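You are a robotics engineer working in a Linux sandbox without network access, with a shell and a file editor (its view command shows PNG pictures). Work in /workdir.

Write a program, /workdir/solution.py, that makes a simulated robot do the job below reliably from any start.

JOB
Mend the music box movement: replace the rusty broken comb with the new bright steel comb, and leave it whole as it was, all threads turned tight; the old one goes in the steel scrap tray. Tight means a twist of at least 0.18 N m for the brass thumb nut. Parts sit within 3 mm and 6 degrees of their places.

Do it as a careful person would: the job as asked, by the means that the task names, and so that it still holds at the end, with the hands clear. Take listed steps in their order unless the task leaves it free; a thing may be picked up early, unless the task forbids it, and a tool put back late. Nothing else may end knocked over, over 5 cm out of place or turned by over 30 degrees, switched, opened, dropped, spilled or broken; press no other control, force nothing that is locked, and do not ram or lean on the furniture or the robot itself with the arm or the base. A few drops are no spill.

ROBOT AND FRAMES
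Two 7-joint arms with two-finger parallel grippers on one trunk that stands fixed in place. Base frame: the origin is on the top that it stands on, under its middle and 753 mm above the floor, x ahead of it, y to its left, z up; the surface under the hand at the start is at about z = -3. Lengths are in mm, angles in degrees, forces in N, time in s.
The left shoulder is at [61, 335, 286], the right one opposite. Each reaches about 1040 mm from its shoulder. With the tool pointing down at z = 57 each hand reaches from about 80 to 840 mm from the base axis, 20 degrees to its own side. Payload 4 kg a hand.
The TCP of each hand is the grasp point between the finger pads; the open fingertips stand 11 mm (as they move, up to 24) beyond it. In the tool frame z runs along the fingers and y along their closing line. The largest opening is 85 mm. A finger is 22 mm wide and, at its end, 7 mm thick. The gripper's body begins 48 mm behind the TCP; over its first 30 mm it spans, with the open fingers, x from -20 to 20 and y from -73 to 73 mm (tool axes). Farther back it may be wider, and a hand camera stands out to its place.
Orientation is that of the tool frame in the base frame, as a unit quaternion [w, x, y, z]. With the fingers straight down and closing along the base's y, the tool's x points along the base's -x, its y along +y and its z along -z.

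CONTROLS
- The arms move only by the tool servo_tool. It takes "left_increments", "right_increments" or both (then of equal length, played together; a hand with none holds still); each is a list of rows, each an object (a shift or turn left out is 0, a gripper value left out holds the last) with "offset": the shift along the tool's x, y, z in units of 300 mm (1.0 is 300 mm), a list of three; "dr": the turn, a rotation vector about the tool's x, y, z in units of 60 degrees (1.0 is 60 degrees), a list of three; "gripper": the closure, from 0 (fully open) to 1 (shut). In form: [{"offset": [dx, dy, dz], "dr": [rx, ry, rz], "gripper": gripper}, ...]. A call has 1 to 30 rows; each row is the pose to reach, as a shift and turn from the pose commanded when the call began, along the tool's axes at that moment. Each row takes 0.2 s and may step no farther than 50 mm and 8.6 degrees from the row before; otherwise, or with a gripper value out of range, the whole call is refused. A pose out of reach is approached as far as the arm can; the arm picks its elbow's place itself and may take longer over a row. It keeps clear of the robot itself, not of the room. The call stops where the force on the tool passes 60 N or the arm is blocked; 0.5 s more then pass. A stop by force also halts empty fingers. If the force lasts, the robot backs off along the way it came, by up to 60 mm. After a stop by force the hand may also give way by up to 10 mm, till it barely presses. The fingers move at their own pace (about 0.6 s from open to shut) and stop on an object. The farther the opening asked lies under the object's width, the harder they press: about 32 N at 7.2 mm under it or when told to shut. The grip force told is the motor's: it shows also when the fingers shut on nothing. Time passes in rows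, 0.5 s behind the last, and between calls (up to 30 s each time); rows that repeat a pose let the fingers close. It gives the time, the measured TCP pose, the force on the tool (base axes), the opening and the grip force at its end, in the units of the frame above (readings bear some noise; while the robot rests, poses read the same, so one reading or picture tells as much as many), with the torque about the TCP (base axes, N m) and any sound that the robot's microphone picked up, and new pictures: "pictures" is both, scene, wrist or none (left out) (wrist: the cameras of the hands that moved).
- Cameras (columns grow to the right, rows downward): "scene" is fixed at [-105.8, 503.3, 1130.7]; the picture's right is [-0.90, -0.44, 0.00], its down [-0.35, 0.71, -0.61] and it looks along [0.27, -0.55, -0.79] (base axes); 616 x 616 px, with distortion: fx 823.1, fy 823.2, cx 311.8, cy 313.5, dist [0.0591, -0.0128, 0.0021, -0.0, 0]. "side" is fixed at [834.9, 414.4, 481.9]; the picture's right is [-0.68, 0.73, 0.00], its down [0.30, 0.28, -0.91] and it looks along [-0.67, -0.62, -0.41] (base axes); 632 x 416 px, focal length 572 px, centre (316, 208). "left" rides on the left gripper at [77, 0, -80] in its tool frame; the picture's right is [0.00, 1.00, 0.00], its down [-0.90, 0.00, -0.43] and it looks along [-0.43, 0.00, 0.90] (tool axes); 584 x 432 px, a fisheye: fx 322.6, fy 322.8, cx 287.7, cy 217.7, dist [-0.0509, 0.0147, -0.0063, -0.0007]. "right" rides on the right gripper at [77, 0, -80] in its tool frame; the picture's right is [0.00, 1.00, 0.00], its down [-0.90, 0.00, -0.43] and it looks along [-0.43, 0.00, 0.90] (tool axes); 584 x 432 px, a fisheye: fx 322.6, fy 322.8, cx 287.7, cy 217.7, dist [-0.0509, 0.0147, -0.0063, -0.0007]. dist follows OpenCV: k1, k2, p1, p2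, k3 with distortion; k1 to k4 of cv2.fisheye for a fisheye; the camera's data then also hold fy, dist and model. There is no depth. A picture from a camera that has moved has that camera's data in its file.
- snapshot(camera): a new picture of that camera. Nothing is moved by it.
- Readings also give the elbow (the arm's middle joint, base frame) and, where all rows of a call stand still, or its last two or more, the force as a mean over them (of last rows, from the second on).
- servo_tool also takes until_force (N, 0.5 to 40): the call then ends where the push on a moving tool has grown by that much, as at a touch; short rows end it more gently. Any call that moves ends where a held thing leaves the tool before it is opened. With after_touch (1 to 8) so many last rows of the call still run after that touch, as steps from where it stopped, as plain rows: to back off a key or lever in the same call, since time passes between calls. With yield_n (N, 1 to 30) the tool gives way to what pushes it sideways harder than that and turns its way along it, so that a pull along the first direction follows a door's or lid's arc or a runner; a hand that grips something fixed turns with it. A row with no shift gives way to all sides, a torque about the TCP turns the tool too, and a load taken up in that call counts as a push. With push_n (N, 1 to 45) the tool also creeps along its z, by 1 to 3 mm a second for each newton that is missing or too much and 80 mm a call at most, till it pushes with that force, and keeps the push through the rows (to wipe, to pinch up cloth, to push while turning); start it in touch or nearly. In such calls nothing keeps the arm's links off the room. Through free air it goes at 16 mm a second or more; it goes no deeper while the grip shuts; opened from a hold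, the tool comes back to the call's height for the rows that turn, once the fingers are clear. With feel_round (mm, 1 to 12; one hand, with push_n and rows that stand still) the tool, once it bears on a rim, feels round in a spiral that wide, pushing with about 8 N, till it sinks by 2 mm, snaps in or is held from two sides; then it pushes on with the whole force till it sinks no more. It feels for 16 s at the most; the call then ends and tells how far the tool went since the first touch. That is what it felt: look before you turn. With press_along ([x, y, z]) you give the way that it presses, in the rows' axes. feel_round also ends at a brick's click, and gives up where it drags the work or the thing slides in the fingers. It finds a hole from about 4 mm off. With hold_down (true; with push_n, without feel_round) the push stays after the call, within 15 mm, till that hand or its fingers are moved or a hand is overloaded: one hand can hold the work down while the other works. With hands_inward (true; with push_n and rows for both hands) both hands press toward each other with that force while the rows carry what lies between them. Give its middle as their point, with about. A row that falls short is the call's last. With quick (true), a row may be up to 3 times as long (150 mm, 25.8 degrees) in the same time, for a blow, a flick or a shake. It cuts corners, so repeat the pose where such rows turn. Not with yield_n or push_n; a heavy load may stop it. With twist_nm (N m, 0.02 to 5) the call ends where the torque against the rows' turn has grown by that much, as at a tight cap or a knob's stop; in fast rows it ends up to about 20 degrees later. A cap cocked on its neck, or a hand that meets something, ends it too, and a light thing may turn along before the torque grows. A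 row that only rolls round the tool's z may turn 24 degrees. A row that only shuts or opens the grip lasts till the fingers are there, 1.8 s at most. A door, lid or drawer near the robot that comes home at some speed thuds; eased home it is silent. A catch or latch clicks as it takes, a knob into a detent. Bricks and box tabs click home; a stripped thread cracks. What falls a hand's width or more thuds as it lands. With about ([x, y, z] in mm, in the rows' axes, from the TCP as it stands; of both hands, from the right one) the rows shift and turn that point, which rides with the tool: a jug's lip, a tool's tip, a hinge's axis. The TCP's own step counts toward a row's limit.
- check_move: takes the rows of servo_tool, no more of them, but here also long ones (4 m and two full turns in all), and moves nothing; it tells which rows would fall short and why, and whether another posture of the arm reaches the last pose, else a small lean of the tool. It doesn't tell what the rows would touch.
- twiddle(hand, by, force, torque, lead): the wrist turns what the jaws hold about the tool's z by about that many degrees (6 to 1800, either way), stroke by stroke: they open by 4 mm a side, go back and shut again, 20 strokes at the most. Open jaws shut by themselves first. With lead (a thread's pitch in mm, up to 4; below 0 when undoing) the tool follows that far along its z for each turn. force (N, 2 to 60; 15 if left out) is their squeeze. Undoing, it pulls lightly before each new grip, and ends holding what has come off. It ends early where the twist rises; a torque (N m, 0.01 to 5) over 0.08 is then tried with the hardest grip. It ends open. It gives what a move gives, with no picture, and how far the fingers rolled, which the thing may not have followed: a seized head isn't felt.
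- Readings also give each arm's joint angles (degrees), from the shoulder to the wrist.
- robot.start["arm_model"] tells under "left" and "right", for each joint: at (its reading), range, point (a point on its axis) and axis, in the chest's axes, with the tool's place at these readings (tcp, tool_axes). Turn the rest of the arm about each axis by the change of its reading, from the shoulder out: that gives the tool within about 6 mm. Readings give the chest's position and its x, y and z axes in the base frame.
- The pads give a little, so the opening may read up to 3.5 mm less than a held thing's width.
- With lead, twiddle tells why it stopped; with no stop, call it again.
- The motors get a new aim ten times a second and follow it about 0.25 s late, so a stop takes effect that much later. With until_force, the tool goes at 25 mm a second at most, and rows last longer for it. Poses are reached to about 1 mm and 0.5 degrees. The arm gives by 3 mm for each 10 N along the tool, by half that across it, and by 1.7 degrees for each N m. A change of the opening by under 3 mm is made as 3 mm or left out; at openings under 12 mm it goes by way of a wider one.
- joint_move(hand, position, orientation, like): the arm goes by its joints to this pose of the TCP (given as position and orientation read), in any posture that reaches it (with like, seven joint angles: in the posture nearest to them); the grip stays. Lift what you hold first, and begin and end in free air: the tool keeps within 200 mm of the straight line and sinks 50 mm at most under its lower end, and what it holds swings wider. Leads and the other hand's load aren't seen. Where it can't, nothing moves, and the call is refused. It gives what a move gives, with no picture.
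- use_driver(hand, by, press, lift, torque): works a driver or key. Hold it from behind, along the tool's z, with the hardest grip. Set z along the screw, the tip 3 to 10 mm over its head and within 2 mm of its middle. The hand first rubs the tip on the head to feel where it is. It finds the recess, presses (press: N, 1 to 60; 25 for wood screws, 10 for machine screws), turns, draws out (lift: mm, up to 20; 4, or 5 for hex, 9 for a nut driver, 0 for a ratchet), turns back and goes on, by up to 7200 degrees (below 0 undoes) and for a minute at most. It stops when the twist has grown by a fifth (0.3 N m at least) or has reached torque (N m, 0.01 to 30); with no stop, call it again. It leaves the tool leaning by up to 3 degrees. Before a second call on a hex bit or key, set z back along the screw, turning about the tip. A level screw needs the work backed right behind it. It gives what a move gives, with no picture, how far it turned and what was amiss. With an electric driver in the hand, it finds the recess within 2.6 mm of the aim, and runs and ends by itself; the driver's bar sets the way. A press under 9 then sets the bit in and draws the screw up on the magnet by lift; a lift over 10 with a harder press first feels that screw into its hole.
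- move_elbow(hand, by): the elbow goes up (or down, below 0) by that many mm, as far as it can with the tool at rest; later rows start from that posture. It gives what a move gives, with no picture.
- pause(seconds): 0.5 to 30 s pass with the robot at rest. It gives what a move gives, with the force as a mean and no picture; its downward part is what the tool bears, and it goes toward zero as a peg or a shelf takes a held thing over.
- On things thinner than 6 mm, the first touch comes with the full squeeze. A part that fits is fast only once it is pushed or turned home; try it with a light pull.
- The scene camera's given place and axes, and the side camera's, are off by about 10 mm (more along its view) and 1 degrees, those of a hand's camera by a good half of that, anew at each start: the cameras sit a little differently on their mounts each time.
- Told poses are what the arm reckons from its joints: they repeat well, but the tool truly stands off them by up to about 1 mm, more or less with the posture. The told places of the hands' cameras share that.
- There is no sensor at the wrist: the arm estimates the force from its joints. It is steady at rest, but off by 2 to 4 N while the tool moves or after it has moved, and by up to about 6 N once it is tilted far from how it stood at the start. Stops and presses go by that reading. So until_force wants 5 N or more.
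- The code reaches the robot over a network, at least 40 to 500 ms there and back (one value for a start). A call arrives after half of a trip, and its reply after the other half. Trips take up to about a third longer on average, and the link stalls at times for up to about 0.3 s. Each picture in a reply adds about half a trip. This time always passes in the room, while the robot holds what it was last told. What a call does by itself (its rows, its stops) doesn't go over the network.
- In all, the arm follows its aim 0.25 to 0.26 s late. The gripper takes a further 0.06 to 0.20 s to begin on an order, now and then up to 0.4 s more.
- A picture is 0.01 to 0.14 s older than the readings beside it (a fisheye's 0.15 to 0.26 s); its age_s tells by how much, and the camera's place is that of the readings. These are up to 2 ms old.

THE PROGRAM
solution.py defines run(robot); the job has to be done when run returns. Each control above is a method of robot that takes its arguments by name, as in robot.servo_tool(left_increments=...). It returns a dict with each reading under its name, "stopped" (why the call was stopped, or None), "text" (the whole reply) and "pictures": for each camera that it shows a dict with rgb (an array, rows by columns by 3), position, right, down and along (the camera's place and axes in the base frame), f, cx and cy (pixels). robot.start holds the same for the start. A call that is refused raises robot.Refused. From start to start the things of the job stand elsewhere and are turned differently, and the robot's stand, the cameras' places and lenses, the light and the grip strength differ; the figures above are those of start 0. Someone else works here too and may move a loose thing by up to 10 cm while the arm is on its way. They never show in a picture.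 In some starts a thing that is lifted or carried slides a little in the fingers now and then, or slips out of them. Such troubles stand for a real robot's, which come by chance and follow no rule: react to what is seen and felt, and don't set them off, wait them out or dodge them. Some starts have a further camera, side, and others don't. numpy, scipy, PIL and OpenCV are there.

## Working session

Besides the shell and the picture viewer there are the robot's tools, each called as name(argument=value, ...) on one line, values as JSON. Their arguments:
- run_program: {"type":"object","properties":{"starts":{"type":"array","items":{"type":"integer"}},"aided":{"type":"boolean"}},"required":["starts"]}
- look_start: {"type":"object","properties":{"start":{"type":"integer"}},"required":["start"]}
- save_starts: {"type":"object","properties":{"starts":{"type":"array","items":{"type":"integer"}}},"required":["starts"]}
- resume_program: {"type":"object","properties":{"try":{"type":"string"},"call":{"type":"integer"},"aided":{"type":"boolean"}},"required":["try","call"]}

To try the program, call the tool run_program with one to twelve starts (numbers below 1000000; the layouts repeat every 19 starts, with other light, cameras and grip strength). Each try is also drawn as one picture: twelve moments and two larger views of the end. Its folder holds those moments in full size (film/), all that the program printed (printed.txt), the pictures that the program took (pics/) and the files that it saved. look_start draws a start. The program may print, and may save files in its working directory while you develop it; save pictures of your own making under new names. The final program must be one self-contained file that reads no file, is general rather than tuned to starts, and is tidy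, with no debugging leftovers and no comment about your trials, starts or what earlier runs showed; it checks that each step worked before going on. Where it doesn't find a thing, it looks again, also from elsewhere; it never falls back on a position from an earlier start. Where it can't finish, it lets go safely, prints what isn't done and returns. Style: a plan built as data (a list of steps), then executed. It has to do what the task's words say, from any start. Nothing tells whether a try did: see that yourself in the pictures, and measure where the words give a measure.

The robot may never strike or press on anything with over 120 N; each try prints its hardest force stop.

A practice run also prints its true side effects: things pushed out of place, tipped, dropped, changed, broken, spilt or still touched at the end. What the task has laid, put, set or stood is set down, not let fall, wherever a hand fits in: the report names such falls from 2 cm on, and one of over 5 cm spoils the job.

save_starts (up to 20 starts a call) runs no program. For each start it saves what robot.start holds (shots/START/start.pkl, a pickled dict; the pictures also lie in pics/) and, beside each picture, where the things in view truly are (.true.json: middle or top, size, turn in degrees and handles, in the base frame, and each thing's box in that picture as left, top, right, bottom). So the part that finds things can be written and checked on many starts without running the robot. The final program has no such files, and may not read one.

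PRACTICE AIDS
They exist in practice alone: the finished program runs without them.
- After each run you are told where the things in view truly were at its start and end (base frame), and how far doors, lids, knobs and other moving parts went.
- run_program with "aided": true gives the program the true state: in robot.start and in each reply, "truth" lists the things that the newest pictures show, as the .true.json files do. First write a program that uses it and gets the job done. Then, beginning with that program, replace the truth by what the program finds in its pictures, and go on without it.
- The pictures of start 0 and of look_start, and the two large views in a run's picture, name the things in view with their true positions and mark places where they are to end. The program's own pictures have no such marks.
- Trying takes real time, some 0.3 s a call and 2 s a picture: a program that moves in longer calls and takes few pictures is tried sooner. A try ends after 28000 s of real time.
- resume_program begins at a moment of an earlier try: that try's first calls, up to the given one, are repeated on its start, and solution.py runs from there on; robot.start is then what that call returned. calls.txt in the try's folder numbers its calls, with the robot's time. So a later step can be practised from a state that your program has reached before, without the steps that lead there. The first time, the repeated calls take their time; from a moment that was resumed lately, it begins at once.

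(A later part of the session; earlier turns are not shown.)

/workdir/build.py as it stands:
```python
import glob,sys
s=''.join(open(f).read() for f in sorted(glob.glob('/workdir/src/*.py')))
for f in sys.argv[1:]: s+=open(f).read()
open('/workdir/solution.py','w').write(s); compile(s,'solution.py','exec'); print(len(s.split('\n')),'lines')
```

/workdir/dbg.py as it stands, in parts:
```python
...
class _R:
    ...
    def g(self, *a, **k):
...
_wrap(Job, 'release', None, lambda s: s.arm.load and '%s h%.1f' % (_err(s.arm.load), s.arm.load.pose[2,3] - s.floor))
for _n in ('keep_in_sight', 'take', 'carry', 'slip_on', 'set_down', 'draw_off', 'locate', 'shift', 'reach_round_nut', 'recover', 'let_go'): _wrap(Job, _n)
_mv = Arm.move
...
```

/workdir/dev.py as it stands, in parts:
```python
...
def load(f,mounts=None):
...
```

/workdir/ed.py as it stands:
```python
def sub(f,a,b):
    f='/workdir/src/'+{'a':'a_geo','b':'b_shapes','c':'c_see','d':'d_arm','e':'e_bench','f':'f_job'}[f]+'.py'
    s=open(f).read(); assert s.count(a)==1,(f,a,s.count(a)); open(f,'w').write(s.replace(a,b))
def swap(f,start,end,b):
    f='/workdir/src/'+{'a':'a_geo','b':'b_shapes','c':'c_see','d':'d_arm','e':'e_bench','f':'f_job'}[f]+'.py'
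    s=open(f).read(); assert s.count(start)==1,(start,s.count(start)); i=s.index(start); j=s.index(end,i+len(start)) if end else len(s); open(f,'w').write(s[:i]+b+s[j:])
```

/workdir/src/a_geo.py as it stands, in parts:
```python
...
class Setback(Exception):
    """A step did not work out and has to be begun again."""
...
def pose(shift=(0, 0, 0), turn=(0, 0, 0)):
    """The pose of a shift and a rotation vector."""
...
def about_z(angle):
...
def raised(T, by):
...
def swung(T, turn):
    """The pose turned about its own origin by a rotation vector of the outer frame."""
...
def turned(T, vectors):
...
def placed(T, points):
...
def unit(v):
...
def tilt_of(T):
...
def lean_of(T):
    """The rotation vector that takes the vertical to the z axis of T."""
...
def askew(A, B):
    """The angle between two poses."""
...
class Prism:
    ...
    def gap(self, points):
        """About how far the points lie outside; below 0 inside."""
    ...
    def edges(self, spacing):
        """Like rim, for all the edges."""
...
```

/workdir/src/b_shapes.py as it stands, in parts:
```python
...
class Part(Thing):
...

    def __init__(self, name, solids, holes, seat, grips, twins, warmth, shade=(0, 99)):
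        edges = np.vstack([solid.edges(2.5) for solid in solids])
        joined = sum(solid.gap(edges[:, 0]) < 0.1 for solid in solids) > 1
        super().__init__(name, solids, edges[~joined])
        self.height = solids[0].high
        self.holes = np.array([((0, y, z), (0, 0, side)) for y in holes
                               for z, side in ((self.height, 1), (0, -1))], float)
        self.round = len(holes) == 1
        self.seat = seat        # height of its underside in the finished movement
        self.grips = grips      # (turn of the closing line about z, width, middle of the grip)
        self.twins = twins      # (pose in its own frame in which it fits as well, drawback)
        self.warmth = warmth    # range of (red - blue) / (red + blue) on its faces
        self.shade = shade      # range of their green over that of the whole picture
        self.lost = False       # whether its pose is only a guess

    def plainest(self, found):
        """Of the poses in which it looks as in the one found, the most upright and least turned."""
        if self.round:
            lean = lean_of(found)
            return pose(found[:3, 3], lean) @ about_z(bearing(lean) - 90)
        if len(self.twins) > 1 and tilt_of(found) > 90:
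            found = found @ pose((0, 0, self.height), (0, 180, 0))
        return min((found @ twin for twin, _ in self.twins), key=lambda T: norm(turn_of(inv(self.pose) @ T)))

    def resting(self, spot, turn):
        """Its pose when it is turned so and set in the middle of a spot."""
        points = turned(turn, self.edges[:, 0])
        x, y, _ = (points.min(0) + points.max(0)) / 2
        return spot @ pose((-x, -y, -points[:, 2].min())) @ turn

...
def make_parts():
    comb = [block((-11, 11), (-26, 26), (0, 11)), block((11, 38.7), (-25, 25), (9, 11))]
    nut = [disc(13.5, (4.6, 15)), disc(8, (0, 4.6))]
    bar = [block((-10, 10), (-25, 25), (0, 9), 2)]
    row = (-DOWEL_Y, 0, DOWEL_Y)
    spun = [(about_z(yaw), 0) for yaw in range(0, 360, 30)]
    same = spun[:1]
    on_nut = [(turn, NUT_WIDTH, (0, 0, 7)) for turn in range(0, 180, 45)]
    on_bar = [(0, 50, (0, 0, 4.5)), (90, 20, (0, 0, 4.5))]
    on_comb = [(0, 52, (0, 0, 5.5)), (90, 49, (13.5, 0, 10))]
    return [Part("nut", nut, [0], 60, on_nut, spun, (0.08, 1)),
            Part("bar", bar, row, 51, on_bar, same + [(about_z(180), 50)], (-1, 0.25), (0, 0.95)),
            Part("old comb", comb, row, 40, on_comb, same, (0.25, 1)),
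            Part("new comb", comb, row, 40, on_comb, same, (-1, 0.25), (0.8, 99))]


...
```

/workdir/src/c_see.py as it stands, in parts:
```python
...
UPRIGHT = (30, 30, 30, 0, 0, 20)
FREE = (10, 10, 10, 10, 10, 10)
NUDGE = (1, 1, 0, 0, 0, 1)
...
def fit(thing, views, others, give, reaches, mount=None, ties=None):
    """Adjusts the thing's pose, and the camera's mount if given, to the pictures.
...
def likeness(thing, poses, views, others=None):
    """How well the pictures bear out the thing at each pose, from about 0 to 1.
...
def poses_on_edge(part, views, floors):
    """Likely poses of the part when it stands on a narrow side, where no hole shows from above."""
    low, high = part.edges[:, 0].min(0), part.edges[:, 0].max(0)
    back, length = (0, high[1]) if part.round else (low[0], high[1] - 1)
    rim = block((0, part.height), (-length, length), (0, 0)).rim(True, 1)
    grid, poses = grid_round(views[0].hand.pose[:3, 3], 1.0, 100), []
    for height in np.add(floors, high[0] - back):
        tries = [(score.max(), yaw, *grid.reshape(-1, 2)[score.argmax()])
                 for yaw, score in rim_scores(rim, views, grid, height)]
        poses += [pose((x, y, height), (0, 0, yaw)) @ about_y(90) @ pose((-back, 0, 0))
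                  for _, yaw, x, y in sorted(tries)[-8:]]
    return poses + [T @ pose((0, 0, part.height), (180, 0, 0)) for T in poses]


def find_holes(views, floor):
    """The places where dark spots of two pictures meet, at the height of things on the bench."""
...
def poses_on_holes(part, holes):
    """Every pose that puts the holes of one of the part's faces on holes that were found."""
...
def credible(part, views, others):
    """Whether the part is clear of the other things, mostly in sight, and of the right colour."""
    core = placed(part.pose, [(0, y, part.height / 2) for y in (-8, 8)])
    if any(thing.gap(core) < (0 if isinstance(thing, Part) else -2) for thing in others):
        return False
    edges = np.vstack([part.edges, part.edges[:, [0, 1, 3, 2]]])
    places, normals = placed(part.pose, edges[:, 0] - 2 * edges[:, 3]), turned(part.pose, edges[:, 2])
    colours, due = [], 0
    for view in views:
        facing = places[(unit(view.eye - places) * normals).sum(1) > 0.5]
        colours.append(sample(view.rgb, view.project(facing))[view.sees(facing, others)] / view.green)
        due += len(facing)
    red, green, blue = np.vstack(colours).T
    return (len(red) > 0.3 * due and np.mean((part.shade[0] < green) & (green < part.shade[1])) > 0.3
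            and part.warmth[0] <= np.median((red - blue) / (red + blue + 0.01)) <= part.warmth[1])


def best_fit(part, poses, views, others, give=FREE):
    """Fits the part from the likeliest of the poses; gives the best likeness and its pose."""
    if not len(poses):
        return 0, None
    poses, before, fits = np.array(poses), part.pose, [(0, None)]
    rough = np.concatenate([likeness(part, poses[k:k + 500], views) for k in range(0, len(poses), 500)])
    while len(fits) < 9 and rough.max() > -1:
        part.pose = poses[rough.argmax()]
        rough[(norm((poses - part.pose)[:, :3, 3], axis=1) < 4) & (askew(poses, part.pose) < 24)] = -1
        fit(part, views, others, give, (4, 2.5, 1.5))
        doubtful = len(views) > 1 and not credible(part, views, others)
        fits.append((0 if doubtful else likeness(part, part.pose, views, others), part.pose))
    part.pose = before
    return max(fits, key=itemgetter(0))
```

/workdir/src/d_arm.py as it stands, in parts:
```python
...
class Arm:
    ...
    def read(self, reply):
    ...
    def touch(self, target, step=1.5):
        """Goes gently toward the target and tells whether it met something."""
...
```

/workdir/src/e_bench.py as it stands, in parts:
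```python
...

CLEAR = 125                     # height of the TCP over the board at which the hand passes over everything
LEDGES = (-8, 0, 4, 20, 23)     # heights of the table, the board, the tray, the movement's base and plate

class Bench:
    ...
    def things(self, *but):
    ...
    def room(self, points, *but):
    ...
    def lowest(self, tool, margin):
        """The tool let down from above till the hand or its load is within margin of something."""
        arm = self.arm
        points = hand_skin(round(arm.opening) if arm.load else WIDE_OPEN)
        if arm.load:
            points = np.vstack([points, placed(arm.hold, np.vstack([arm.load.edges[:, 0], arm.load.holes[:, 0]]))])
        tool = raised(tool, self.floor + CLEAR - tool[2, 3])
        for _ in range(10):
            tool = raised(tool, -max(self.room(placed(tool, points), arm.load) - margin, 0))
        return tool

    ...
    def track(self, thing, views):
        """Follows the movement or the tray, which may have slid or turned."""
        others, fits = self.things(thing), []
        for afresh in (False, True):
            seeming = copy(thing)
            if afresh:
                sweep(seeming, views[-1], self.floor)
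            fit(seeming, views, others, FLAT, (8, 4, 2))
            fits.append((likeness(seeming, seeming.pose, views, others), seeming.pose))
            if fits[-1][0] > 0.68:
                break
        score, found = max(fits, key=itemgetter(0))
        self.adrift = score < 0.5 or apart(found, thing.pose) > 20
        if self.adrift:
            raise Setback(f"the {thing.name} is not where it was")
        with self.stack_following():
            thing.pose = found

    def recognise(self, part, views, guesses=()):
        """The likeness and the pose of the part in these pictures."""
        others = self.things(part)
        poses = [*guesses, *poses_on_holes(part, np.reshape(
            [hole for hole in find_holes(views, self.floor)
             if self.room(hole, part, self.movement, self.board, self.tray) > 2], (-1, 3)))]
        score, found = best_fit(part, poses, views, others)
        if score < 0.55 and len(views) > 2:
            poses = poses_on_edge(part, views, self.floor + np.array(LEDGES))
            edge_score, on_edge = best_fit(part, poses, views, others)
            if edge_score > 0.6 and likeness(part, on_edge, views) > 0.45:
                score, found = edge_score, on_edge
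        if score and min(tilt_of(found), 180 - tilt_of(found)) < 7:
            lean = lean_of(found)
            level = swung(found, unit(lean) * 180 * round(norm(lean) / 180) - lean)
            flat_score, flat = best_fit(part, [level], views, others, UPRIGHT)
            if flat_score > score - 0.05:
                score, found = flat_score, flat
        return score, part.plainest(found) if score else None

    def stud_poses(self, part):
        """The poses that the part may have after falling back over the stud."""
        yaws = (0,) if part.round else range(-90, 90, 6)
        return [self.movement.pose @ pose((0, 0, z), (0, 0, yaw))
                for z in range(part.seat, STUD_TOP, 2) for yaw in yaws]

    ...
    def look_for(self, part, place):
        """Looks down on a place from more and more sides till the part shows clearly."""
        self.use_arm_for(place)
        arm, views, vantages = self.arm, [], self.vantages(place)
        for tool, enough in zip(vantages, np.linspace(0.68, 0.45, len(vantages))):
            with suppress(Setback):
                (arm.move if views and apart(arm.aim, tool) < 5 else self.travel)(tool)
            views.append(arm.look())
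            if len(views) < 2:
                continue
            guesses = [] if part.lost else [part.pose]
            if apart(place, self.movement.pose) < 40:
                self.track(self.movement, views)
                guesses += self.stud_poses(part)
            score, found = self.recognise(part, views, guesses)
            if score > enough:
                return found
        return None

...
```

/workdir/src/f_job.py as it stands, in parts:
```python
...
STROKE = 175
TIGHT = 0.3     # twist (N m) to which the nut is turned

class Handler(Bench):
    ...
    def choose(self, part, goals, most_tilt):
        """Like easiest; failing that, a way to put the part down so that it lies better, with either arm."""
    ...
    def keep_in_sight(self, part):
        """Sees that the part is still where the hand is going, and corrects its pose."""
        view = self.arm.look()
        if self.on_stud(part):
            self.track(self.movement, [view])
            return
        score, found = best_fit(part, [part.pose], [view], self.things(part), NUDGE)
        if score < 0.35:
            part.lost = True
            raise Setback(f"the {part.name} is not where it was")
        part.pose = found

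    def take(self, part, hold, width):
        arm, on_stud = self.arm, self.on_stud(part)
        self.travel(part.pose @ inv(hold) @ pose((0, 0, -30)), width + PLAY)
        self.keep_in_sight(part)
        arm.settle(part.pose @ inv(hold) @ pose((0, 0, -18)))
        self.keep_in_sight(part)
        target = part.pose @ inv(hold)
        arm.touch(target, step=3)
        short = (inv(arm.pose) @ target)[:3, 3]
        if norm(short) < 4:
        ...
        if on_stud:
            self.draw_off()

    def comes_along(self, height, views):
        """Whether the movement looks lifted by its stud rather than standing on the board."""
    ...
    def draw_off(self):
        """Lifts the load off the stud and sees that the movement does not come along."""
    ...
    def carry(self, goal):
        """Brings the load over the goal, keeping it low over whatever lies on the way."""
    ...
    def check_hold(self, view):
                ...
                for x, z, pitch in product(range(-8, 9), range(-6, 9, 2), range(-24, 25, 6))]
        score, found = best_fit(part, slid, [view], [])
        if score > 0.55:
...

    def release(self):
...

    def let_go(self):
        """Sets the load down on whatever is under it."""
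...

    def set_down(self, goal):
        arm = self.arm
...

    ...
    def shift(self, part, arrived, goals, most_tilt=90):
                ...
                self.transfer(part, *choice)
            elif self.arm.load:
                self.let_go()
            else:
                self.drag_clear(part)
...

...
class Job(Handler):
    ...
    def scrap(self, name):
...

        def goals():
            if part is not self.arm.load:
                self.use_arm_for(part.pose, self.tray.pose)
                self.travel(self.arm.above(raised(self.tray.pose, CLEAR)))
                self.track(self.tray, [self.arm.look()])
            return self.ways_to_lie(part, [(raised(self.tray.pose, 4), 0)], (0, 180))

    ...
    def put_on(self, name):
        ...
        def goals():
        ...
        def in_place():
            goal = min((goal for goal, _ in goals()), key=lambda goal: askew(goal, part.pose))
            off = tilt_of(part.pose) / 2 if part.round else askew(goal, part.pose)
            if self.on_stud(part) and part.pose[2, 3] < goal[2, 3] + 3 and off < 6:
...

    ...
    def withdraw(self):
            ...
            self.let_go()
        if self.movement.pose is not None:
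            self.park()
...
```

View /workdir/pics/m.png

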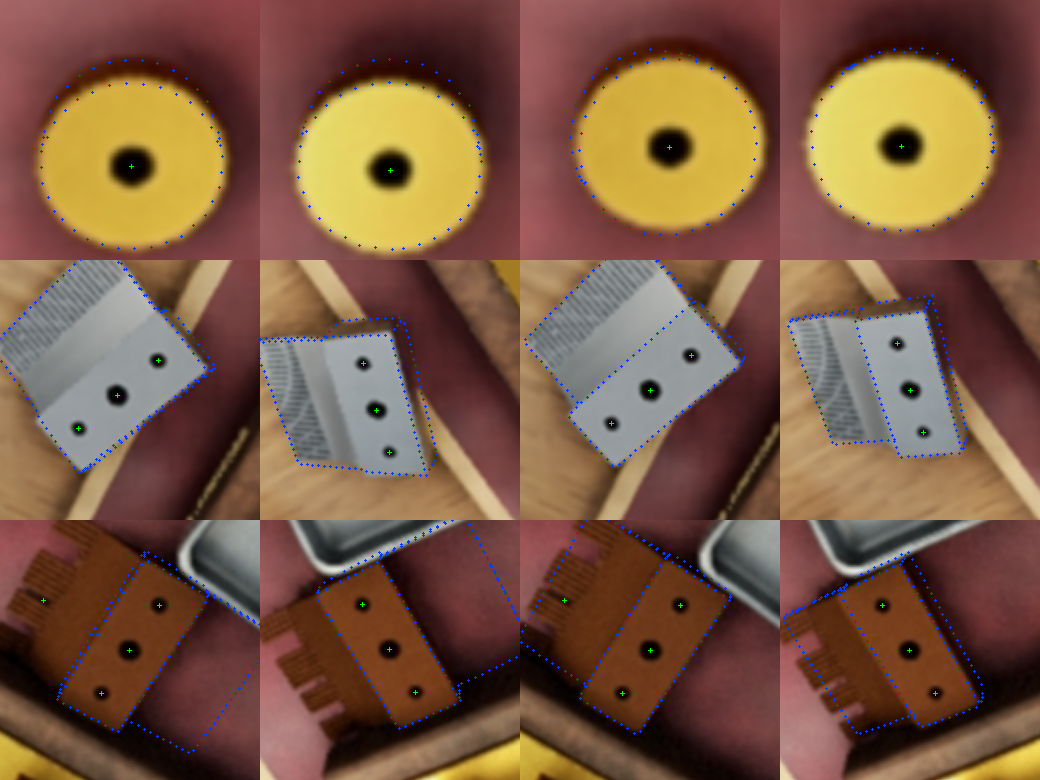

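```bash
cd /workdir && python - <<'E'
from ed import *
swap('c','def best_fit(part, poses, views, others, give=FREE):',None,'''def fits_from(part, poses, views, others, give=FREE):
    """Fits the part from the likeliest of the poses; gives likenesses and poses."""
    poses, seeming, fits = np.reshape(poses, (-1, 4, 4)), copy(part), []
    rough = np.concatenate([[-1], *(likeness(part, poses[k:k + 500], views) for k in range(0, len(poses), 500))])[1:]
    for _ in range(8):
        if rough.max(initial=-1) == -1:
            break
        seeming.pose = poses[rough.argmax()]
        rough[(norm((poses - seeming.pose)[:, :3, 3], axis=1) < 4) & (askew(poses, seeming.pose) < 24)] = -1
        fit(seeming, views, others, give, (4, 2.5, 1.5))
        if len(views) == 1 or credible(seeming, views, others):
            fits.append((likeness(seeming, seeming.pose, views, others), seeming.pose))
    return fits


def best_of(fits):
    return max(fits, key=itemgetter(0), default=(0, None))

''')
sub('c','''np.concatenate([[-1], *(likeness(part, poses[k:k + 500], views) for k in range(0, len(poses), 500))])[1:]''','''np.concatenate([[], *(likeness(part, poses[k:k + 500], views) for k in range(0, len(poses), 500))])''')
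sub('b','''    def resting(self''','''    def alike(self, one, other):
        """Whether it lies much the same way in both poses."""
        return any(askew(self.plainest(one) @ twin, self.plainest(other)) < 60 for twin, _ in self.twins)

    def resting(self''')
swap('e','''        """The likeness and the pose of the part in these pictures."""''','    def stud_poses','''        """How sure these pictures are of the part, less so where it might lie another way, and its pose."""
        others = self.things(part)
        holes = [hole for hole in find_holes(views, self.floor)
                 if self.room(hole, part, self.movement, self.board, self.tray) > 2]
        fits = fits_from(part, [*guesses, *poses_on_holes(part, np.reshape(holes, (-1, 3)))], views, others)
        if best_of(fits)[0] < 0.55 and len(views) > 2:
            on_edge = fits_from(part, poses_on_edge(part, views, self.floor + np.array(LEDGES)), views, others)
            fits += [(score, T) for score, T in on_edge if score > 0.6 and likeness(part, T, views) > 0.45]
        score, found = best_of(fits)
        if not fits:
            return score, found
        if min(tilt_of(found), 180 - tilt_of(found)) < (30 if part.round else 7):
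            lean = lean_of(found)
            level = swung(found, unit(lean) * 180 * round(norm(lean) / 180) - lean)
            level = pose((found - level)[:3] @ part.holes_up) @ level
            flat_score, flat = best_of(fits_from(part, [level], views, others, UPRIGHT))
            if flat is not None and flat_score > score - 0.05:
                found = flat
        rival = best_of([fit for fit in fits if not part.alike(fit[1], found)])[0]
        return min(score, 0.46 + 3 * (score - rival)), part.plainest(found)

''')
sub('e','''(found - level)[:3] @ part.holes_up''','''(found - level)[:3, 2] * part.height * (tilt_of(found) < 90)''')
sub('e','[fit for fit in fits if not part.alike(fit[1], found)]','[(other, T) for other, T in fits if not part.alike(T, found)]')
sub('e','score, found = max(fits, key=itemgetter(0))','score, found = best_of(fits)')
sub('e',"LEDGES = (-8, 0, 4, 20, 23)     # heights of the table, the board, the tray, the movement's base and plate","LEDGES = (-8, 0, 4, 20, 23, 51)  # heights of the table, the board, the tray, the base, the plate and the comb")
sub('e','CLEAR = 125                     #','CLEAR = 125                      #')
sub('f','best_fit(part, [part.pose], [view], self.things(part), NUDGE)','best_of(fits_from(part, [part.pose], [view], self.things(part), NUDGE))')
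sub('f','best_fit(part, slid, [view], [])','best_of(fits_from(part, slid, [view], []))')
swap('f','    def let_go(self):','    def set_down','''    def put_down(self):
        """Gets rid of the load: on a free spot if there is a way, or else on whatever is under it."""
        choice = self.choose(self.arm.load, [], 90)
        if choice:
            self.carry(choice[2])
        self.arm.touch(raised(self.arm.aim, self.floor - self.arm.aim[2, 3]))
        self.release()

''')
sub('f','''        self.draw_off()
        raise Setback(f"the {part.name} does not go''','''        self.draw_off()
        self.put_down()
        raise Setback(f"the {part.name} does not go''')
sub('f','''                self.let_go()
            else:''','''                self.put_down()
            else:''')
swap('f','''        with suppress(Setback):
            choice = self.arm.load and''','        if self.movement.pose is not None:','''        if self.arm.load:
            self.put_down()
''')
E
sed -i "s/'let_go'/'put_down'/" dbg.py; timeout 570 python t14.py 022_ 020_ 019_start103
```

```text
361
019_start103 old comb v51-52 0.65->0.51 e1 t156 true t156
019_start103 old comb v56-57 0.64->0.48 e0 t156 true t156
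019_start103 old comb v61-62 0.67->0.52 e2 t156 true t157
019_start103 old comb v66-67 0.68->0.53 e2 t157 true t157
019_start103 old comb v71-72 0.78->0.57 e26 t178 true t180
020_start209 new comb v45-46 0.77->0.66 e0 t0 true tNone
020_start215 new comb v5-6 0.86->0.78 e0 t3 true tNone
020_start216 old comb v47-48 0.60->0.46 e0 t167 true tNone
022_start296 new comb v49-50 0.85->0.74 e1 t0 true t0
022_start299 new comb v66-67 0.71->0.54 e4 t21 true t170
022_start300 bar v37-41 0.00->0.60 e2 t89 true t90
022_start300 bar v37-42 0.00->0.62 e2 t89 true t90
022_start300 bar v43-45 0.00->0.72 e2 t89 true t90
022_start300 bar v43-46 0.00->0.72 e2 t90 true t90
022_start300 bar v43-47 0.00->0.71 e2 t90 true t90
022_start300 bar v43-48 0.00->0.68 e2 t90 true t90
022_start300 bar v104-106 0.62->0.50 e2 t90 true t90
022_start300 new comb v175-176 0.87->0.86 e4 t9 true t9
022_start302 nut v69-71 0.46->0.46 e168 t41 true t90
022_start302 nut v75-80 0.49->0.49 e191 t134 true t90
022_start302 nut v95-96 0.50->0.50 e60 t36 true t90
```

```bash
cd /workdir && python - <<'E'
from ed import *
sub('c','''    """Whether the part is clear of the other things, mostly in sight, and of the right colour."""
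    core = placed(part.pose, [(0, y, part.height / 2) for y in (-8, 8)])
    if any(thing.gap(core) < (0 if isinstance(thing, Part) else -2) for thing in others):
        return False
''','''    """Whether the part rests on other things but not in them, is in sight, and is of the right colour."""
    core = placed(part.pose, [(0, y, part.height / 2) for y in (-8, 8)])
    sunk = any(thing.gap(core) < (0 if isinstance(thing, Part) else -2) for thing in others)
    if sunk or all(thing.gap(placed(part.pose, part.points)) > 6 for thing in others):
        return False
''')
sub('b','''        self.round = len(holes) == 1
''','''        self.points = np.vstack([self.edges[:, 0], self.holes[:, 0]])
        self.round = len(holes) == 1
''')
sub('e','placed(arm.hold, np.vstack([arm.load.edges[:, 0], arm.load.holes[:, 0]]))','placed(arm.hold, arm.load.points)')
sub('b','turned(turn, self.edges[:, 0])','turned(turn, self.points)')
E
sed -i 's/part\.edges\[:, 0\]/part.points/g' src/*.py
cat > tq.py <<'E'
import sys,re,glob,numpy as np
for d in sorted(sum([glob.glob(f'runs/{a}*') for a in sys.argv[1:]],[])):
    L=open(d+'/log.txt').read()
    if 'stroke wring' not in L: continue
    R=[tuple(map(float,m)) for m in re.findall(r'\. r #\d+ .* y(\S+) t\d+ F .* Tz (\S+) w (\S+) g(\d+)',L[:L.rindex('stroke wring')])]
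    idle=np.median([r[1] for r in R if r[3]<5][-15:]); k=len(R)-1
    while R[k][3]<5: k-=1
    print(d[5:],'g%d'%R[k][3],' '.join('%.2f/%.1f'%(r[1]-idle,r[2]) if r[3]>5 else '--' for r in R[k-8:k+1]))
E
python tq.py 020_ 022_
```

```text
020_start205 g33 0.07/25.9 0.08/25.9 0.08/25.7 0.06/25.1 0.15/25.1 0.01/25.1 0.35/25.1 0.35/24.8 0.43/25.1
020_start208 g36 -- -- 0.00/26.8 -0.02/26.8 0.10/26.5 -0.02/25.2 0.27/24.8 0.25/24.8 0.42/25.2
020_start209 g40 -0.03/24.8 0.01/24.8 0.05/24.8 0.17/24.8 0.09/24.8 0.10/24.8 0.16/24.8 0.34/24.8 0.37/25.2
020_start210 g38 -- -- -0.22/26.7 -0.23/26.7 0.19/26.4 -0.28/25.5 0.36/24.9 0.25/25.2 0.48/25.2
020_start211 g40 0.23/24.8 0.14/24.8 -- -- 0.04/24.8 0.07/24.8 0.30/25.2 0.39/25.2 0.52/25.2
020_start212 g32 0.12/26.9 0.06/25.9 -- -- -0.08/25.9 -0.08/25.9 0.06/25.3 0.42/25.3 0.58/25.3
020_start213 g36 0.23/24.8 0.26/25.2 0.40/25.2 -- -- 0.04/25.2 0.04/25.2 0.60/25.2 0.56/25.9
020_start214 g35 0.10/26.6 0.09/26.6 0.11/26.6 0.17/26.6 0.20/26.6 0.10/26.6 0.24/26.6 0.55/26.6 0.28/26.6
020_start216 g41 -0.06/25.2 -0.06/25.2 -0.03/25.2 0.14/25.2 0.04/25.2 0.15/25.2 0.22/24.8 0.25/24.8 0.47/25.2
022_start296 g44 0.12/24.9 0.38/24.9 0.34/24.9 -- -- -0.07/25.2 -0.01/25.2 0.56/25.2 0.81/25.2
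022_start297 g38 0.13/25.2 -0.08/25.2 0.05/25.2 0.02/24.7 0.22/24.7 0.13/24.7 0.27/24.7 0.36/25.2 0.34/25.2
022_start298 g43 0.08/26.7 0.07/26.7 0.09/26.7 0.10/26.7 0.17/26.7 0.15/26.7 0.19/26.7 0.40/26.7 0.41/26.7
022_start299 g42 -- -- 0.01/26.7 0.07/26.7 0.00/26.5 -0.24/25.7 0.39/24.8 0.42/25.1 0.51/25.1
022_start300 g37 -- -- -0.09/26.9 -0.08/26.9 0.17/26.9 0.11/26.9 0.36/26.9 0.39/26.9 0.37/26.9
022_start301 g38 -- 0.08/26.8 -0.06/26.8 -0.05/26.8 0.10/26.5 -0.15/25.5 0.28/25.2 0.41/25.2 0.44/25.2
022_start302 g41 0.06/26.4 0.04/26.4 0.16/26.4 0.14/26.4 0.10/26.4 0.11/26.4 0.30/26.4 0.42/26.4 0.37/26.8
```

```bash
cd /workdir && grep -E 'recognise bar|choose bar|drop\) bar' runs/022_start298/log.txt | cut -c1-120; python - <<'E'
from ed import *
sub('f','TIGHT = 0.3     #','TIGHT = 0.35    #')
sub('b','# (pose in its own frame in which it fits as well, drawback)','# turns about its z after which it looks the same')
sub('b','found @ twin for twin, _ in self.twins','found @ twin for twin in self.twins')
sub('b','< 60 for twin, _ in self.twins','< 60 for twin in self.twins')
sub('b','self.twins = twins      # turns about its z after which it looks the same','self.twins = [about_z(yaw) for yaw in range(0, 360, period)]    # turns after which it looks the same')
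sub('b','seat, grips, twins, warmth','seat, grips, period, warmth')
sub('b','''    spun = [(about_z(yaw), 0) for yaw in range(0, 360, 30)]
    same = spun[:1]
''','')
sub('b','on_nut, spun,','on_nut, 30,')
sub('b','same + [(about_z(180), 50)]','180')
sub('b','on_comb, same, (0.25','on_comb, 360, (0.25')
sub('b','on_comb, same, (-1','on_comb, 360, (-1')
swap('f','''        def goals():
            return [(raised(self.movement.pose, rest)''','''            off = tilt_of''','''        def goals():
            return [(raised(self.movement.pose, rest) @ twin, 0) for twin in part.twins[:None if part.round else 1]]

        def in_place():
            goal = min(raised(self.movement.pose, rest) @ part.twins, key=lambda goal: askew(goal, part.pose))
''')
E
python build.py dbg.py dbg2.py
```

```text
 250.4 choose bar hold [ 0.  -0.  22.4] p0.0 w50 goal [ 79.3 140.6   0. ] t0 (0s)
 280.1 recognise bar v36-37 0.85 bar at[312.9 123.1   7.8] y89 t0 ERR[-0.1 -0.9 -1.2] y-1 (t0) (0s)
 494.7 recognise bar v66-67 0.85 bar at[313.5 123.5  10. ] y89 t0 ERR[ 0.5 -0.5  1. ] y-1 (t0) (0s)
 494.7 choose bar hold [ 0.  -0.  22.4] p0.0 w50 goal [ 0.  0. 51.] t0 (0s)
 508.2 SETBACK (drop) bar [47.6 85.3 79.2]
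 517.8 recognise bar v70-71 0.00 False (0s)
 520.3 recognise bar v70-72 0.74 bar at[278.1 121.5  15.7] y-34 t89 ERR[ 0.1 -0.5  0.7] y179 (t90) (1s)
 529.2 recognise bar v73-74 0.70 bar at[277.6 120.9  12.8] y-34 t90 ERR[-0.4 -1.1 -2.2] y179 (t90) (0s)
 529.2 choose bar hold [-11.5  -0.   17.9] p90.0 w50 goal [ 59.7 219.2   4.7] t28 (1s)
 564.0 recognise bar v77-78 0.86 bar at[294.8 202.1   9.9] y59 t0 ERR[-0.2  0.1  0.9] y180 (t0) (0s)
 564.0 choose bar hold [ 0.  -0.  22.4] p0.0 w50 goal [ 0.  0. 51.] t0 (0s)
 576.7 SETBACK (drop) bar [ 54.4 198.   10.1]
 587.8 recognise bar v81-82 0.87 bar at[288.2 179.5   9.3] y54 t0 ERR[ 0.2 -0.5  0.3] y179 (t0) (0s)
 587.8 choose bar hold [ 0.  -0.  22.4] p0.0 w50 goal [ 0.  0. 51.] t0 (0s)
 601.7 SETBACK (drop) bar [ 45.8 164.4  25.6]
 611.3 recognise bar v85-86 0.86 bar at[280.3 147.1   9.6] y46 t0 ERR[ 0.3 -0.9  0.6] y180 (t0) (0s)
 611.3 choose bar hold [ 0.  -0.  22.4] p0.0 w50 goal [ 0.  0. 51.] t0 (0s)
 646.7 recognise bar v90-91 0.61 bar at[230.5 -17.8  61.7] y-1 t0 ERR[-0.5 -0.8  1.7] y180 (t0) (0s)
 649.4 recognise bar v90-92 0.65 bar at[231.1 -17.2  60.8] y-1 t0 ERR[ 0.1 -0.2  0.8] y180 (t0) (0s)
1617 lines
```

run_program(starts=[294,303,304,305,306,307,308,309], aided=true)

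```text
start 294: the program ran to its end; ended at 941 s after 509 calls; force stops 0; side effects: none; picture: runs/023_start294/film.png
truly, at the start (base frame, mm): music box movement middle [299.0, 17.0, 40.0], turned -86.0 degrees; bright steel comb middle [281.0, 180.0, 8.0], turned 165.0 degrees; black clamp bar middle [269.0, 15.0, 58.0], turned -86.0 degrees; brass thumb nut middle [269.0, 15.0, 70.0], turned -86.0 degrees; rusty broken comb middle [283.0, 16.0, 48.0], turned -86.0 degrees; steel scrap tray top [292.0, -174.0, 7.0], turned -86.0 degrees; music box movement leaflet middle [520.0, -3.0, 127.0], turned -88.0 degrees; blue model chapel middle [715.0, -230.0, 76.0], turned 94.0 degrees; red model lodge middle [686.0, 206.0, 67.0], turned 94.0 degrees; red project board middle [299.0, 17.0, -1.0], turned -86.0 degrees; steel scrap tray middle [292.0, -174.0, 12.0], turned -86.0 degrees; green model mill middle [678.0, 319.0, 69.0], turned 94.0 degrees; black light hub middle [697.0, 44.0, 29.0], turned 94.0 degrees; white plug middle [809.0, -153.0, 10.0], turned 94.0 degrees; white plug middle [816.0, -269.0, 10.0], turned 94.0 degrees
truly, at the end (base frame, mm): music box movement middle [298.0, 18.0, 40.0], turned -87.0 degrees; bright steel comb middle [282.0, 17.0, 48.0], turned -87.0 degrees; black clamp bar middle [268.0, 16.0, 58.0], turned -88.0 degrees; brass thumb nut middle [268.0, 16.0, 70.0], turned 178.0 degrees; rusty broken comb middle [292.0, -175.0, 12.0], turned -176.0 degrees; steel scrap tray top [292.0, -173.0, 7.0], turned -86.0 degrees
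Setback: drop
Setback: drop
Setback: the old comb slipped out of the fingers
Setback: drop
Setback: drop
Setback: the nut has slid in the fingers
The comb is replaced and the nut is tight.

start 303: the program ran to its end; ended at 854 s after 459 calls; force stops 0; side effects: none; picture: runs/023_start303/film.png
truly, at the start (base frame, mm): music box movement middle [214.0, -5.0, 41.0], turned -103.0 degrees; bright steel comb middle [154.0, 180.0, 9.0], turned -42.0 degrees; black clamp bar middle [185.0, 2.0, 59.0], turned -103.0 degrees; brass thumb nut middle [185.0, 2.0, 71.0], turned -103.0 degrees; rusty broken comb middle [198.0, -1.0, 49.0], turned -103.0 degrees; steel scrap tray top [152.0, -185.0, 8.0], turned -103.0 degrees; music box movement leaflet middle [424.0, -39.0, 128.0], turned -103.0 degrees; yellow model bakery middle [567.0, -251.0, 65.0], turned 77.0 degrees; green model mill middle [664.0, 175.0, 70.0], turned 77.0 degrees; red model lodge middle [639.0, 65.0, 68.0], turned 77.0 degrees; black light hub middle [603.0, -93.0, 30.0], turned 77.0 degrees; blue model chapel middle [542.0, -361.0, 77.0], turned 77.0 degrees; white plug middle [692.0, -144.0, 11.0], turned 77.0 degrees; brown project board middle [706.0, -116.0, 15.0], turned 77.0 degrees; white plug middle [770.0, 198.0, 11.0], turned 77.0 degrees; red project board middle [214.0, -5.0, 0.0], turned -103.0 degrees
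truly, at the end (base frame, mm): music box movement middle [214.0, -5.0, 41.0], turned -103.0 degrees; bright steel comb middle [199.0, -2.0, 49.0], turned -103.0 degrees; black clamp bar middle [185.0, 2.0, 59.0], turned -102.0 degrees; brass thumb nut middle [185.0, 1.0, 71.0], turned -106.0 degrees; rusty broken comb middle [152.0, -186.0, 13.0], turned 166.0 degrees; steel scrap tray top [152.0, -185.0, 8.0], turned -103.0 degrees
Setback: drop
Setback: drop
Setback: the nut is not where it was
The comb is replaced and the nut is tight.

start 304: the program ran to its end; ended at 854 s after 466 calls; force stops 0; side effects: none; picture: runs/023_start304/film.png
truly, at the start (base frame, mm): music box movement middle [262.0, -36.0, 42.0], turned -100.0 degrees; bright steel comb middle [273.0, 111.0, 11.0], turned 93.0 degrees; black clamp bar middle [233.0, -30.0, 60.0], turned -100.0 degrees; brass thumb nut middle [233.0, -30.0, 72.0], turned -100.0 degrees; rusty broken comb middle [246.0, -33.0, 51.0], turned -100.0 degrees; steel scrap tray top [209.0, -219.0, 9.0], turned -100.0 degrees; music box movement leaflet middle [468.0, -122.0, 130.0], turned -100.0 degrees; blue model chapel middle [607.0, -377.0, 79.0], turned 80.0 degrees; green model mill middle [703.0, 165.0, 72.0], turned 80.0 degrees; red model lodge middle [683.0, 54.0, 69.0], turned 80.0 degrees; steel scrap tray middle [209.0, -219.0, 14.0], turned -100.0 degrees; black light hub middle [655.0, -106.0, 31.0], turned 80.0 degrees; white plug middle [695.0, -439.0, 12.0], turned 80.0 degrees; red project board middle [262.0, -36.0, 1.0], turned -100.0 degrees; brown project board middle [759.0, -124.0, 16.0], turned 80.0 degrees; white lead middle [805.0, -399.0, 8.0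]
truly, at the end (base frame, mm): music box movement middle [263.0, -35.0, 42.0], turned -100.0 degrees; bright steel comb middle [247.0, -32.0, 50.0], turned -100.0 degrees; black clamp bar middle [233.0, -30.0, 60.0], turned -100.0 degrees; brass thumb nut middle [233.0, -30.0, 72.0], turned -128.0 degrees; rusty broken comb middle [209.0, -220.0, 15.0], turned 170.0 degrees; steel scrap tray top [209.0, -219.0, 9.0], turned -100.0 degrees
Setback: the new comb slipped out of the fingers
Setback: drop
Setback: drop
Setback: the nut is not where it was
The comb is replaced and the nut is tight.

start 305: the program ran to its end; ended at 835 s after 477 calls; force stops 0; side effects: none; picture: runs/023_start305/film.png
truly, at the start (base frame, mm): music box movement middle [261.0, -45.0, 39.0], turned -97.0 degrees; bright steel comb middle [191.0, 127.0, 8.0], turned 104.0 degrees; black clamp bar middle [231.0, -42.0, 58.0], turned -97.0 degrees; brass thumb nut middle [231.0, -42.0, 70.0], turned -97.0 degrees; rusty broken comb middle [245.0, -43.0, 48.0], turned -97.0 degrees; steel scrap tray top [219.0, -232.0, 6.0], turned -97.0 degrees; blue model chapel middle [618.0, -374.0, 76.0], turned 82.0 degrees; yellow model bakery middle [633.0, -262.0, 64.0], turned 82.0 degrees; music box movement leaflet middle [482.0, -87.0, 127.0], turned -97.0 degrees; white plug middle [725.0, -317.0, 9.0], turned 82.0 degrees; red project board middle [261.0, -45.0, -2.0], turned -97.0 degrees; steel scrap tray middle [219.0, -232.0, 11.0], turned -97.0 degrees; black light hub middle [655.0, -101.0, 28.0], turned 82.0 degrees; red model lodge middle [677.0, 59.0, 67.0], turned 82.0 degrees; green model mill middle [692.0, 171.0, 69.0], turned 82.0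 degrees
truly, at the end (base frame, mm): music box movement middle [262.0, -46.0, 39.0], turned -96.0 degrees; bright steel comb middle [246.0, -45.0, 48.0], turned -97.0 degrees; black clamp bar middle [232.0, -43.0, 58.0], turned -95.0 degrees; brass thumb nut middle [232.0, -43.0, 70.0], turned -61.0 degrees; rusty broken comb middle [220.0, -231.0, 12.0], turned -95.0 degrees; steel scrap tray top [220.0, -232.0, 6.0], turned -97.0 degrees
Setback: drop
Setback: drop
Setback: drop
Setback: drop
The comb is replaced and the nut is tight.

start 306: the program ran to its end; ended at 852 s after 470 calls; force stops 0; side effects: none; picture: runs/023_start306/film.png
truly, at the start (base frame, mm): music box movement middle [284.0, -36.0, 36.0], turned -93.0 degrees; bright steel comb middle [255.0, 127.0, 5.0], turned -154.0 degrees; black clamp bar middle [254.0, -34.0, 55.0], turned -93.0 degrees; brass thumb nut middle [254.0, -34.0, 67.0], turned -93.0 degrees; rusty broken comb middle [267.0, -35.0, 45.0], turned -93.0 degrees; steel scrap tray top [253.0, -224.0, 3.0], turned -93.0 degrees; music box movement leaflet middle [502.0, -32.0, 124.0], turned -92.0 degrees; yellow model bakery middle [673.0, -220.0, 61.0], turned 87.0 degrees; blue model chapel middle [667.0, -332.0, 73.0], turned 87.0 degrees; red model lodge middle [691.0, 104.0, 64.0], turned 87.0 degrees; steel scrap tray middle [253.0, -224.0, 8.0], turned -93.0 degrees; green model mill middle [697.0, 217.0, 66.0], turned 87.0 degrees; red project board middle [284.0, -36.0, -5.0], turned -93.0 degrees; white plug middle [769.0, -267.0, 6.0], turned 87.0 degrees
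truly, at the end (base frame, mm): music box movement middle [281.0, -38.0, 36.0], turned -92.0 degrees; bright steel comb middle [265.0, -37.0, 45.0], turned -92.0 degrees; black clamp bar middle [251.0, -36.0, 55.0], turned -93.0 degrees; brass thumb nut middle [251.0, -36.0, 67.0], turned -118.0 degrees; rusty broken comb middle [254.0, -224.0, 9.0], turned 177.0 degrees; steel scrap tray top [253.0, -224.0, 3.0], turned -93.0 degrees
Setback: drop
Setback: drop
Setback: drop
Setback: drop
The comb is replaced and the nut is tight.

start 307: the program ran to its end; ended at 772 s after 466 calls; force stops 0; side effects: none; picture: runs/023_start307/film.png
truly, at the start (base frame, mm): music box movement middle [273.0, -13.0, 42.0], turned -95.0 degrees; bright steel comb middle [194.0, 235.0, 11.0], turned -15.0 degrees; black clamp bar middle [243.0, -10.0, 60.0], turned -95.0 degrees; brass thumb nut middle [243.0, -10.0, 72.0], turned -95.0 degrees; rusty broken comb middle [256.0, -11.0, 50.0], turned -95.0 degrees; steel scrap tray top [235.0, -200.0, 9.0], turned -95.0 degrees; music box movement leaflet middle [492.0, 24.0, 130.0], turned -94.0 degrees; green model mill middle [695.0, 225.0, 72.0], turned 85.0 degrees; red model lodge middle [685.0, 113.0, 69.0], turned 85.0 degrees; blue model chapel middle [645.0, -323.0, 79.0], turned 85.0 degrees; yellow model bakery middle [655.0, -210.0, 67.0], turned 85.0 degrees; steel scrap tray middle [235.0, -200.0, 14.0], turned -95.0 degrees; black light hub middle [670.0, -49.0, 31.0], turned 85.0 degrees; white plug middle [749.0, -261.0, 12.0], turned 85.0 degrees; white plug middle [739.0, -377.0, 12.0], turned 85.0 degrees; red project board middle [273.0, -13.0, 1.0], turned -95.0 degrees
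truly, at the end (base frame, mm): music box movement middle [272.0, -12.0, 42.0], turned -95.0 degrees; bright steel comb middle [256.0, -11.0, 50.0], turned -96.0 degrees; black clamp bar middle [242.0, -10.0, 60.0], turned -96.0 degrees; brass thumb nut middle [242.0, -9.0, 72.0], turned 3.0 degrees; rusty broken comb middle [225.0, -200.0, 14.0], turned 176.0 degrees; steel scrap tray top [231.0, -199.0, 9.0], turned -94.0 degrees
Setback: drop
Setback: drop
Setback: drop
Setback: drop
The comb is replaced and the nut is tight.

start 308: the program ran to its end; ended at 838 s after 466 calls; force stops 0; side effects: none; picture: runs/023_start308/film.png
truly, at the start (base frame, mm): music box movement middle [267.0, -51.0, 43.0], turned -100.0 degrees; bright steel comb middle [218.0, 176.0, 12.0], turned -34.0 degrees; black clamp bar middle [237.0, -46.0, 62.0], turned -100.0 degrees; brass thumb nut middle [237.0, -46.0, 74.0], turned -100.0 degrees; rusty broken comb middle [251.0, -48.0, 52.0], turned -100.0 degrees; steel scrap tray top [215.0, -235.0, 10.0], turned -100.0 degrees; music box movement leaflet middle [464.0, -167.0, 131.0], turned -99.0 degrees; red model lodge middle [687.0, 41.0, 71.0], turned 80.0 degrees; blue model chapel middle [613.0, -390.0, 80.0], turned 80.0 degrees; green model mill middle [707.0, 152.0, 73.0], turned 80.0 degrees; yellow model bakery middle [632.0, -279.0, 68.0], turned 80.0 degrees; red project board middle [267.0, -51.0, 2.0], turned -100.0 degrees; steel scrap tray middle [215.0, -235.0, 15.0], turned -100.0 degrees; black light hub middle [660.0, -119.0, 32.0], turned 80.0 degrees; white plug middle [722.0, -337.0, 13.0], turned 80.0 degrees; white plug middle [702.0, -451.0, 13.0], turned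 80.0 degrees
truly, at the end (base frame, mm): music box movement middle [265.0, -49.0, 43.0], turned -100.0 degrees; bright steel comb middle [249.0, -47.0, 52.0], turned -101.0 degrees; black clamp bar middle [236.0, -44.0, 62.0], turned -100.0 degrees; brass thumb nut middle [236.0, -44.0, 74.0], turned -117.0 degrees; rusty broken comb middle [215.0, -236.0, 16.0], turned -100.0 degrees; steel scrap tray top [215.0, -235.0, 10.0], turned -100.0 degrees
Setback: drop
Setback: drop
The comb is replaced and the nut is tight.

start 309: the program ran to its end; ended at 775 s after 411 calls; force stops 0; side effects: none; picture: runs/023_start309/film.png
truly, at the start (base frame, mm): music box movement middle [299.0, -1.0, 44.0], turned -91.0 degrees; bright steel comb middle [203.0, 188.0, 13.0], turned -19.0 degrees; black clamp bar middle [269.0, -1.0, 63.0], turned -91.0 degrees; brass thumb nut middle [269.0, -1.0, 75.0], turned -91.0 degrees; rusty broken comb middle [283.0, -1.0, 53.0], turned -91.0 degrees; steel scrap tray top [275.0, -191.0, 11.0], turned -91.0 degrees; music box movement leaflet middle [524.0, 13.0, 132.0], turned -91.0 degrees; red project board middle [299.0, -1.0, 3.0], turned -91.0 degrees; green model mill middle [704.0, 266.0, 74.0], turned 89.0 degrees; steel scrap tray middle [275.0, -191.0, 16.0], turned -91.0 degrees; yellow model bakery middle [695.0, -171.0, 69.0], turned 89.0 degrees; blue model chapel middle [693.0, -284.0, 81.0], turned 89.0 degrees
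truly, at the end (base frame, mm): music box movement middle [301.0, 0.0, 44.0], turned -91.0 degrees; bright steel comb middle [285.0, 0.0, 53.0], turned -92.0 degrees; black clamp bar middle [271.0, 0.0, 63.0], turned -92.0 degrees; brass thumb nut middle [271.0, 0.0, 75.0], turned 40.0 degrees; rusty broken comb middle [276.0, -191.0, 17.0], turned 179.0 degrees; steel scrap tray top [276.0, -191.0, 11.0], turned -91.0 degrees
Setback: drop
Setback: drop
The comb is replaced and the nut is tight.
```

```bash
cd /workdir && python tq.py 023_; for d in runs/023_*; do echo "${d:5} feel $(grep -c feel_round $d/log.txt) drag $(grep -c 'SETBACK drag' $d/log.txt) reach $(grep -c 'out of reach' $d/log.txt) tw $(grep -c 'torque grew' $d/log.txt) $(grep 'stroke wring' $d/log.txt | tail -1 | sed -E 's/.*(out .*) nut.*/\1/') maxF $(grep -oE 'F \[[^]]*\]' $d/log.txt | tr -d 'F[]' | awk '{f=sqrt($1*$1+$2*$2+$3*$3); if(f>m)m=f} END{print m}') $(grep -ohE 'sound[^|]*|heard[^|]*' $d/log.txt | sort | uniq -c | tr '\n' ' ' | cut -c1-100)"; done; grep -B12 -m1 'has slid' runs/023_start294/log.txt | grep -E 'recognise|check_hold' | cut -c1-130;  grep -A3 -m1 'has slid' runs/023_start294/log.txt | grep choose
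```

```text
023_start294 g38 -- 0.13/26.9 0.15/26.9 0.29/26.9 0.05/26.2 -0.27/25.6 0.27/25.3 0.45/25.3 0.59/25.3
023_start303 g43 -0.08/24.8 0.26/24.8 -- -- -0.17/24.8 -0.20/24.8 0.40/25.2 0.35/25.2 0.45/25.2
023_start304 g35 -- -- -0.03/26.8 -0.04/26.8 -0.01/26.4 -0.01/25.2 0.35/25.2 0.47/25.2 0.42/25.6
023_start305 g35 -- -- -- 0.15/25.2 0.18/25.2 0.30/25.2 0.37/25.2 0.38/25.2 0.52/25.2
023_start306 g33 -- -0.05/26.7 0.04/26.7 0.02/26.7 -0.16/26.4 -0.09/25.1 0.40/25.1 0.48/25.1 0.47/25.7
023_start307 g35 -0.02/26.8 0.10/26.8 -0.02/26.8 -0.03/26.0 0.16/25.2 0.28/25.2 0.22/24.8 0.33/25.2 0.60/25.2
023_start308 g41 0.09/24.9 0.24/24.9 -- -- 0.05/24.9 0.13/24.9 0.34/24.9 0.23/25.2 0.49/25.2
023_start309 g34 0.12/25.3 0.04/25.3 0.08/25.3 0.08/25.3 0.07/25.3 0.20/25.3 0.32/25.3 0.41/25.3 0.44/25.3
023_start294 feel 0 drag 0 reach 0 tw 0 out 1 drag 0.2 up -136 maxF 6.94406 
023_start303 feel 0 drag 0 reach 0 tw 0 out 1 drag -0.1 up -116 maxF 6.33325 
023_start304 feel 0 drag 0 reach 0 tw 0 out 1 drag 0.1 up -129 maxF 8.60581 
023_start305 feel 0 drag 1 reach 0 tw 1 out 1 drag -0.2 up -60 maxF 7.80449 
023_start306 feel 0 drag 0 reach 0 tw 0 out 1 drag -0.1 up -74 maxF 7.11688 
023_start307 feel 0 drag 1 reach 0 tw 0 out 1 drag -0.2 up -88 maxF 9.89242 
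023_start308 feel 0 drag 1 reach 0 tw 0 out 1 drag 0.1 up -116 maxF 7.63544 
023_start309 feel 0 drag 0 reach 0 tw 0 out 1 drag 0.1 up -32 maxF 7.23464 
 644.6 check_hold [-0.5  0.  24.9] p0.0 nut at[268.8  16.5  95.7] y-88 t0 ERR[  0.8 -12.5  11.7] y-20 (t1)
 644.6 SETBACK in check_hold the nut has slid in the fingers
 646.4 choose nut hold [12.   0.  29.5] p11.8 w26 goal [ -3.2 158.2   0. ] t0 (0s)
```

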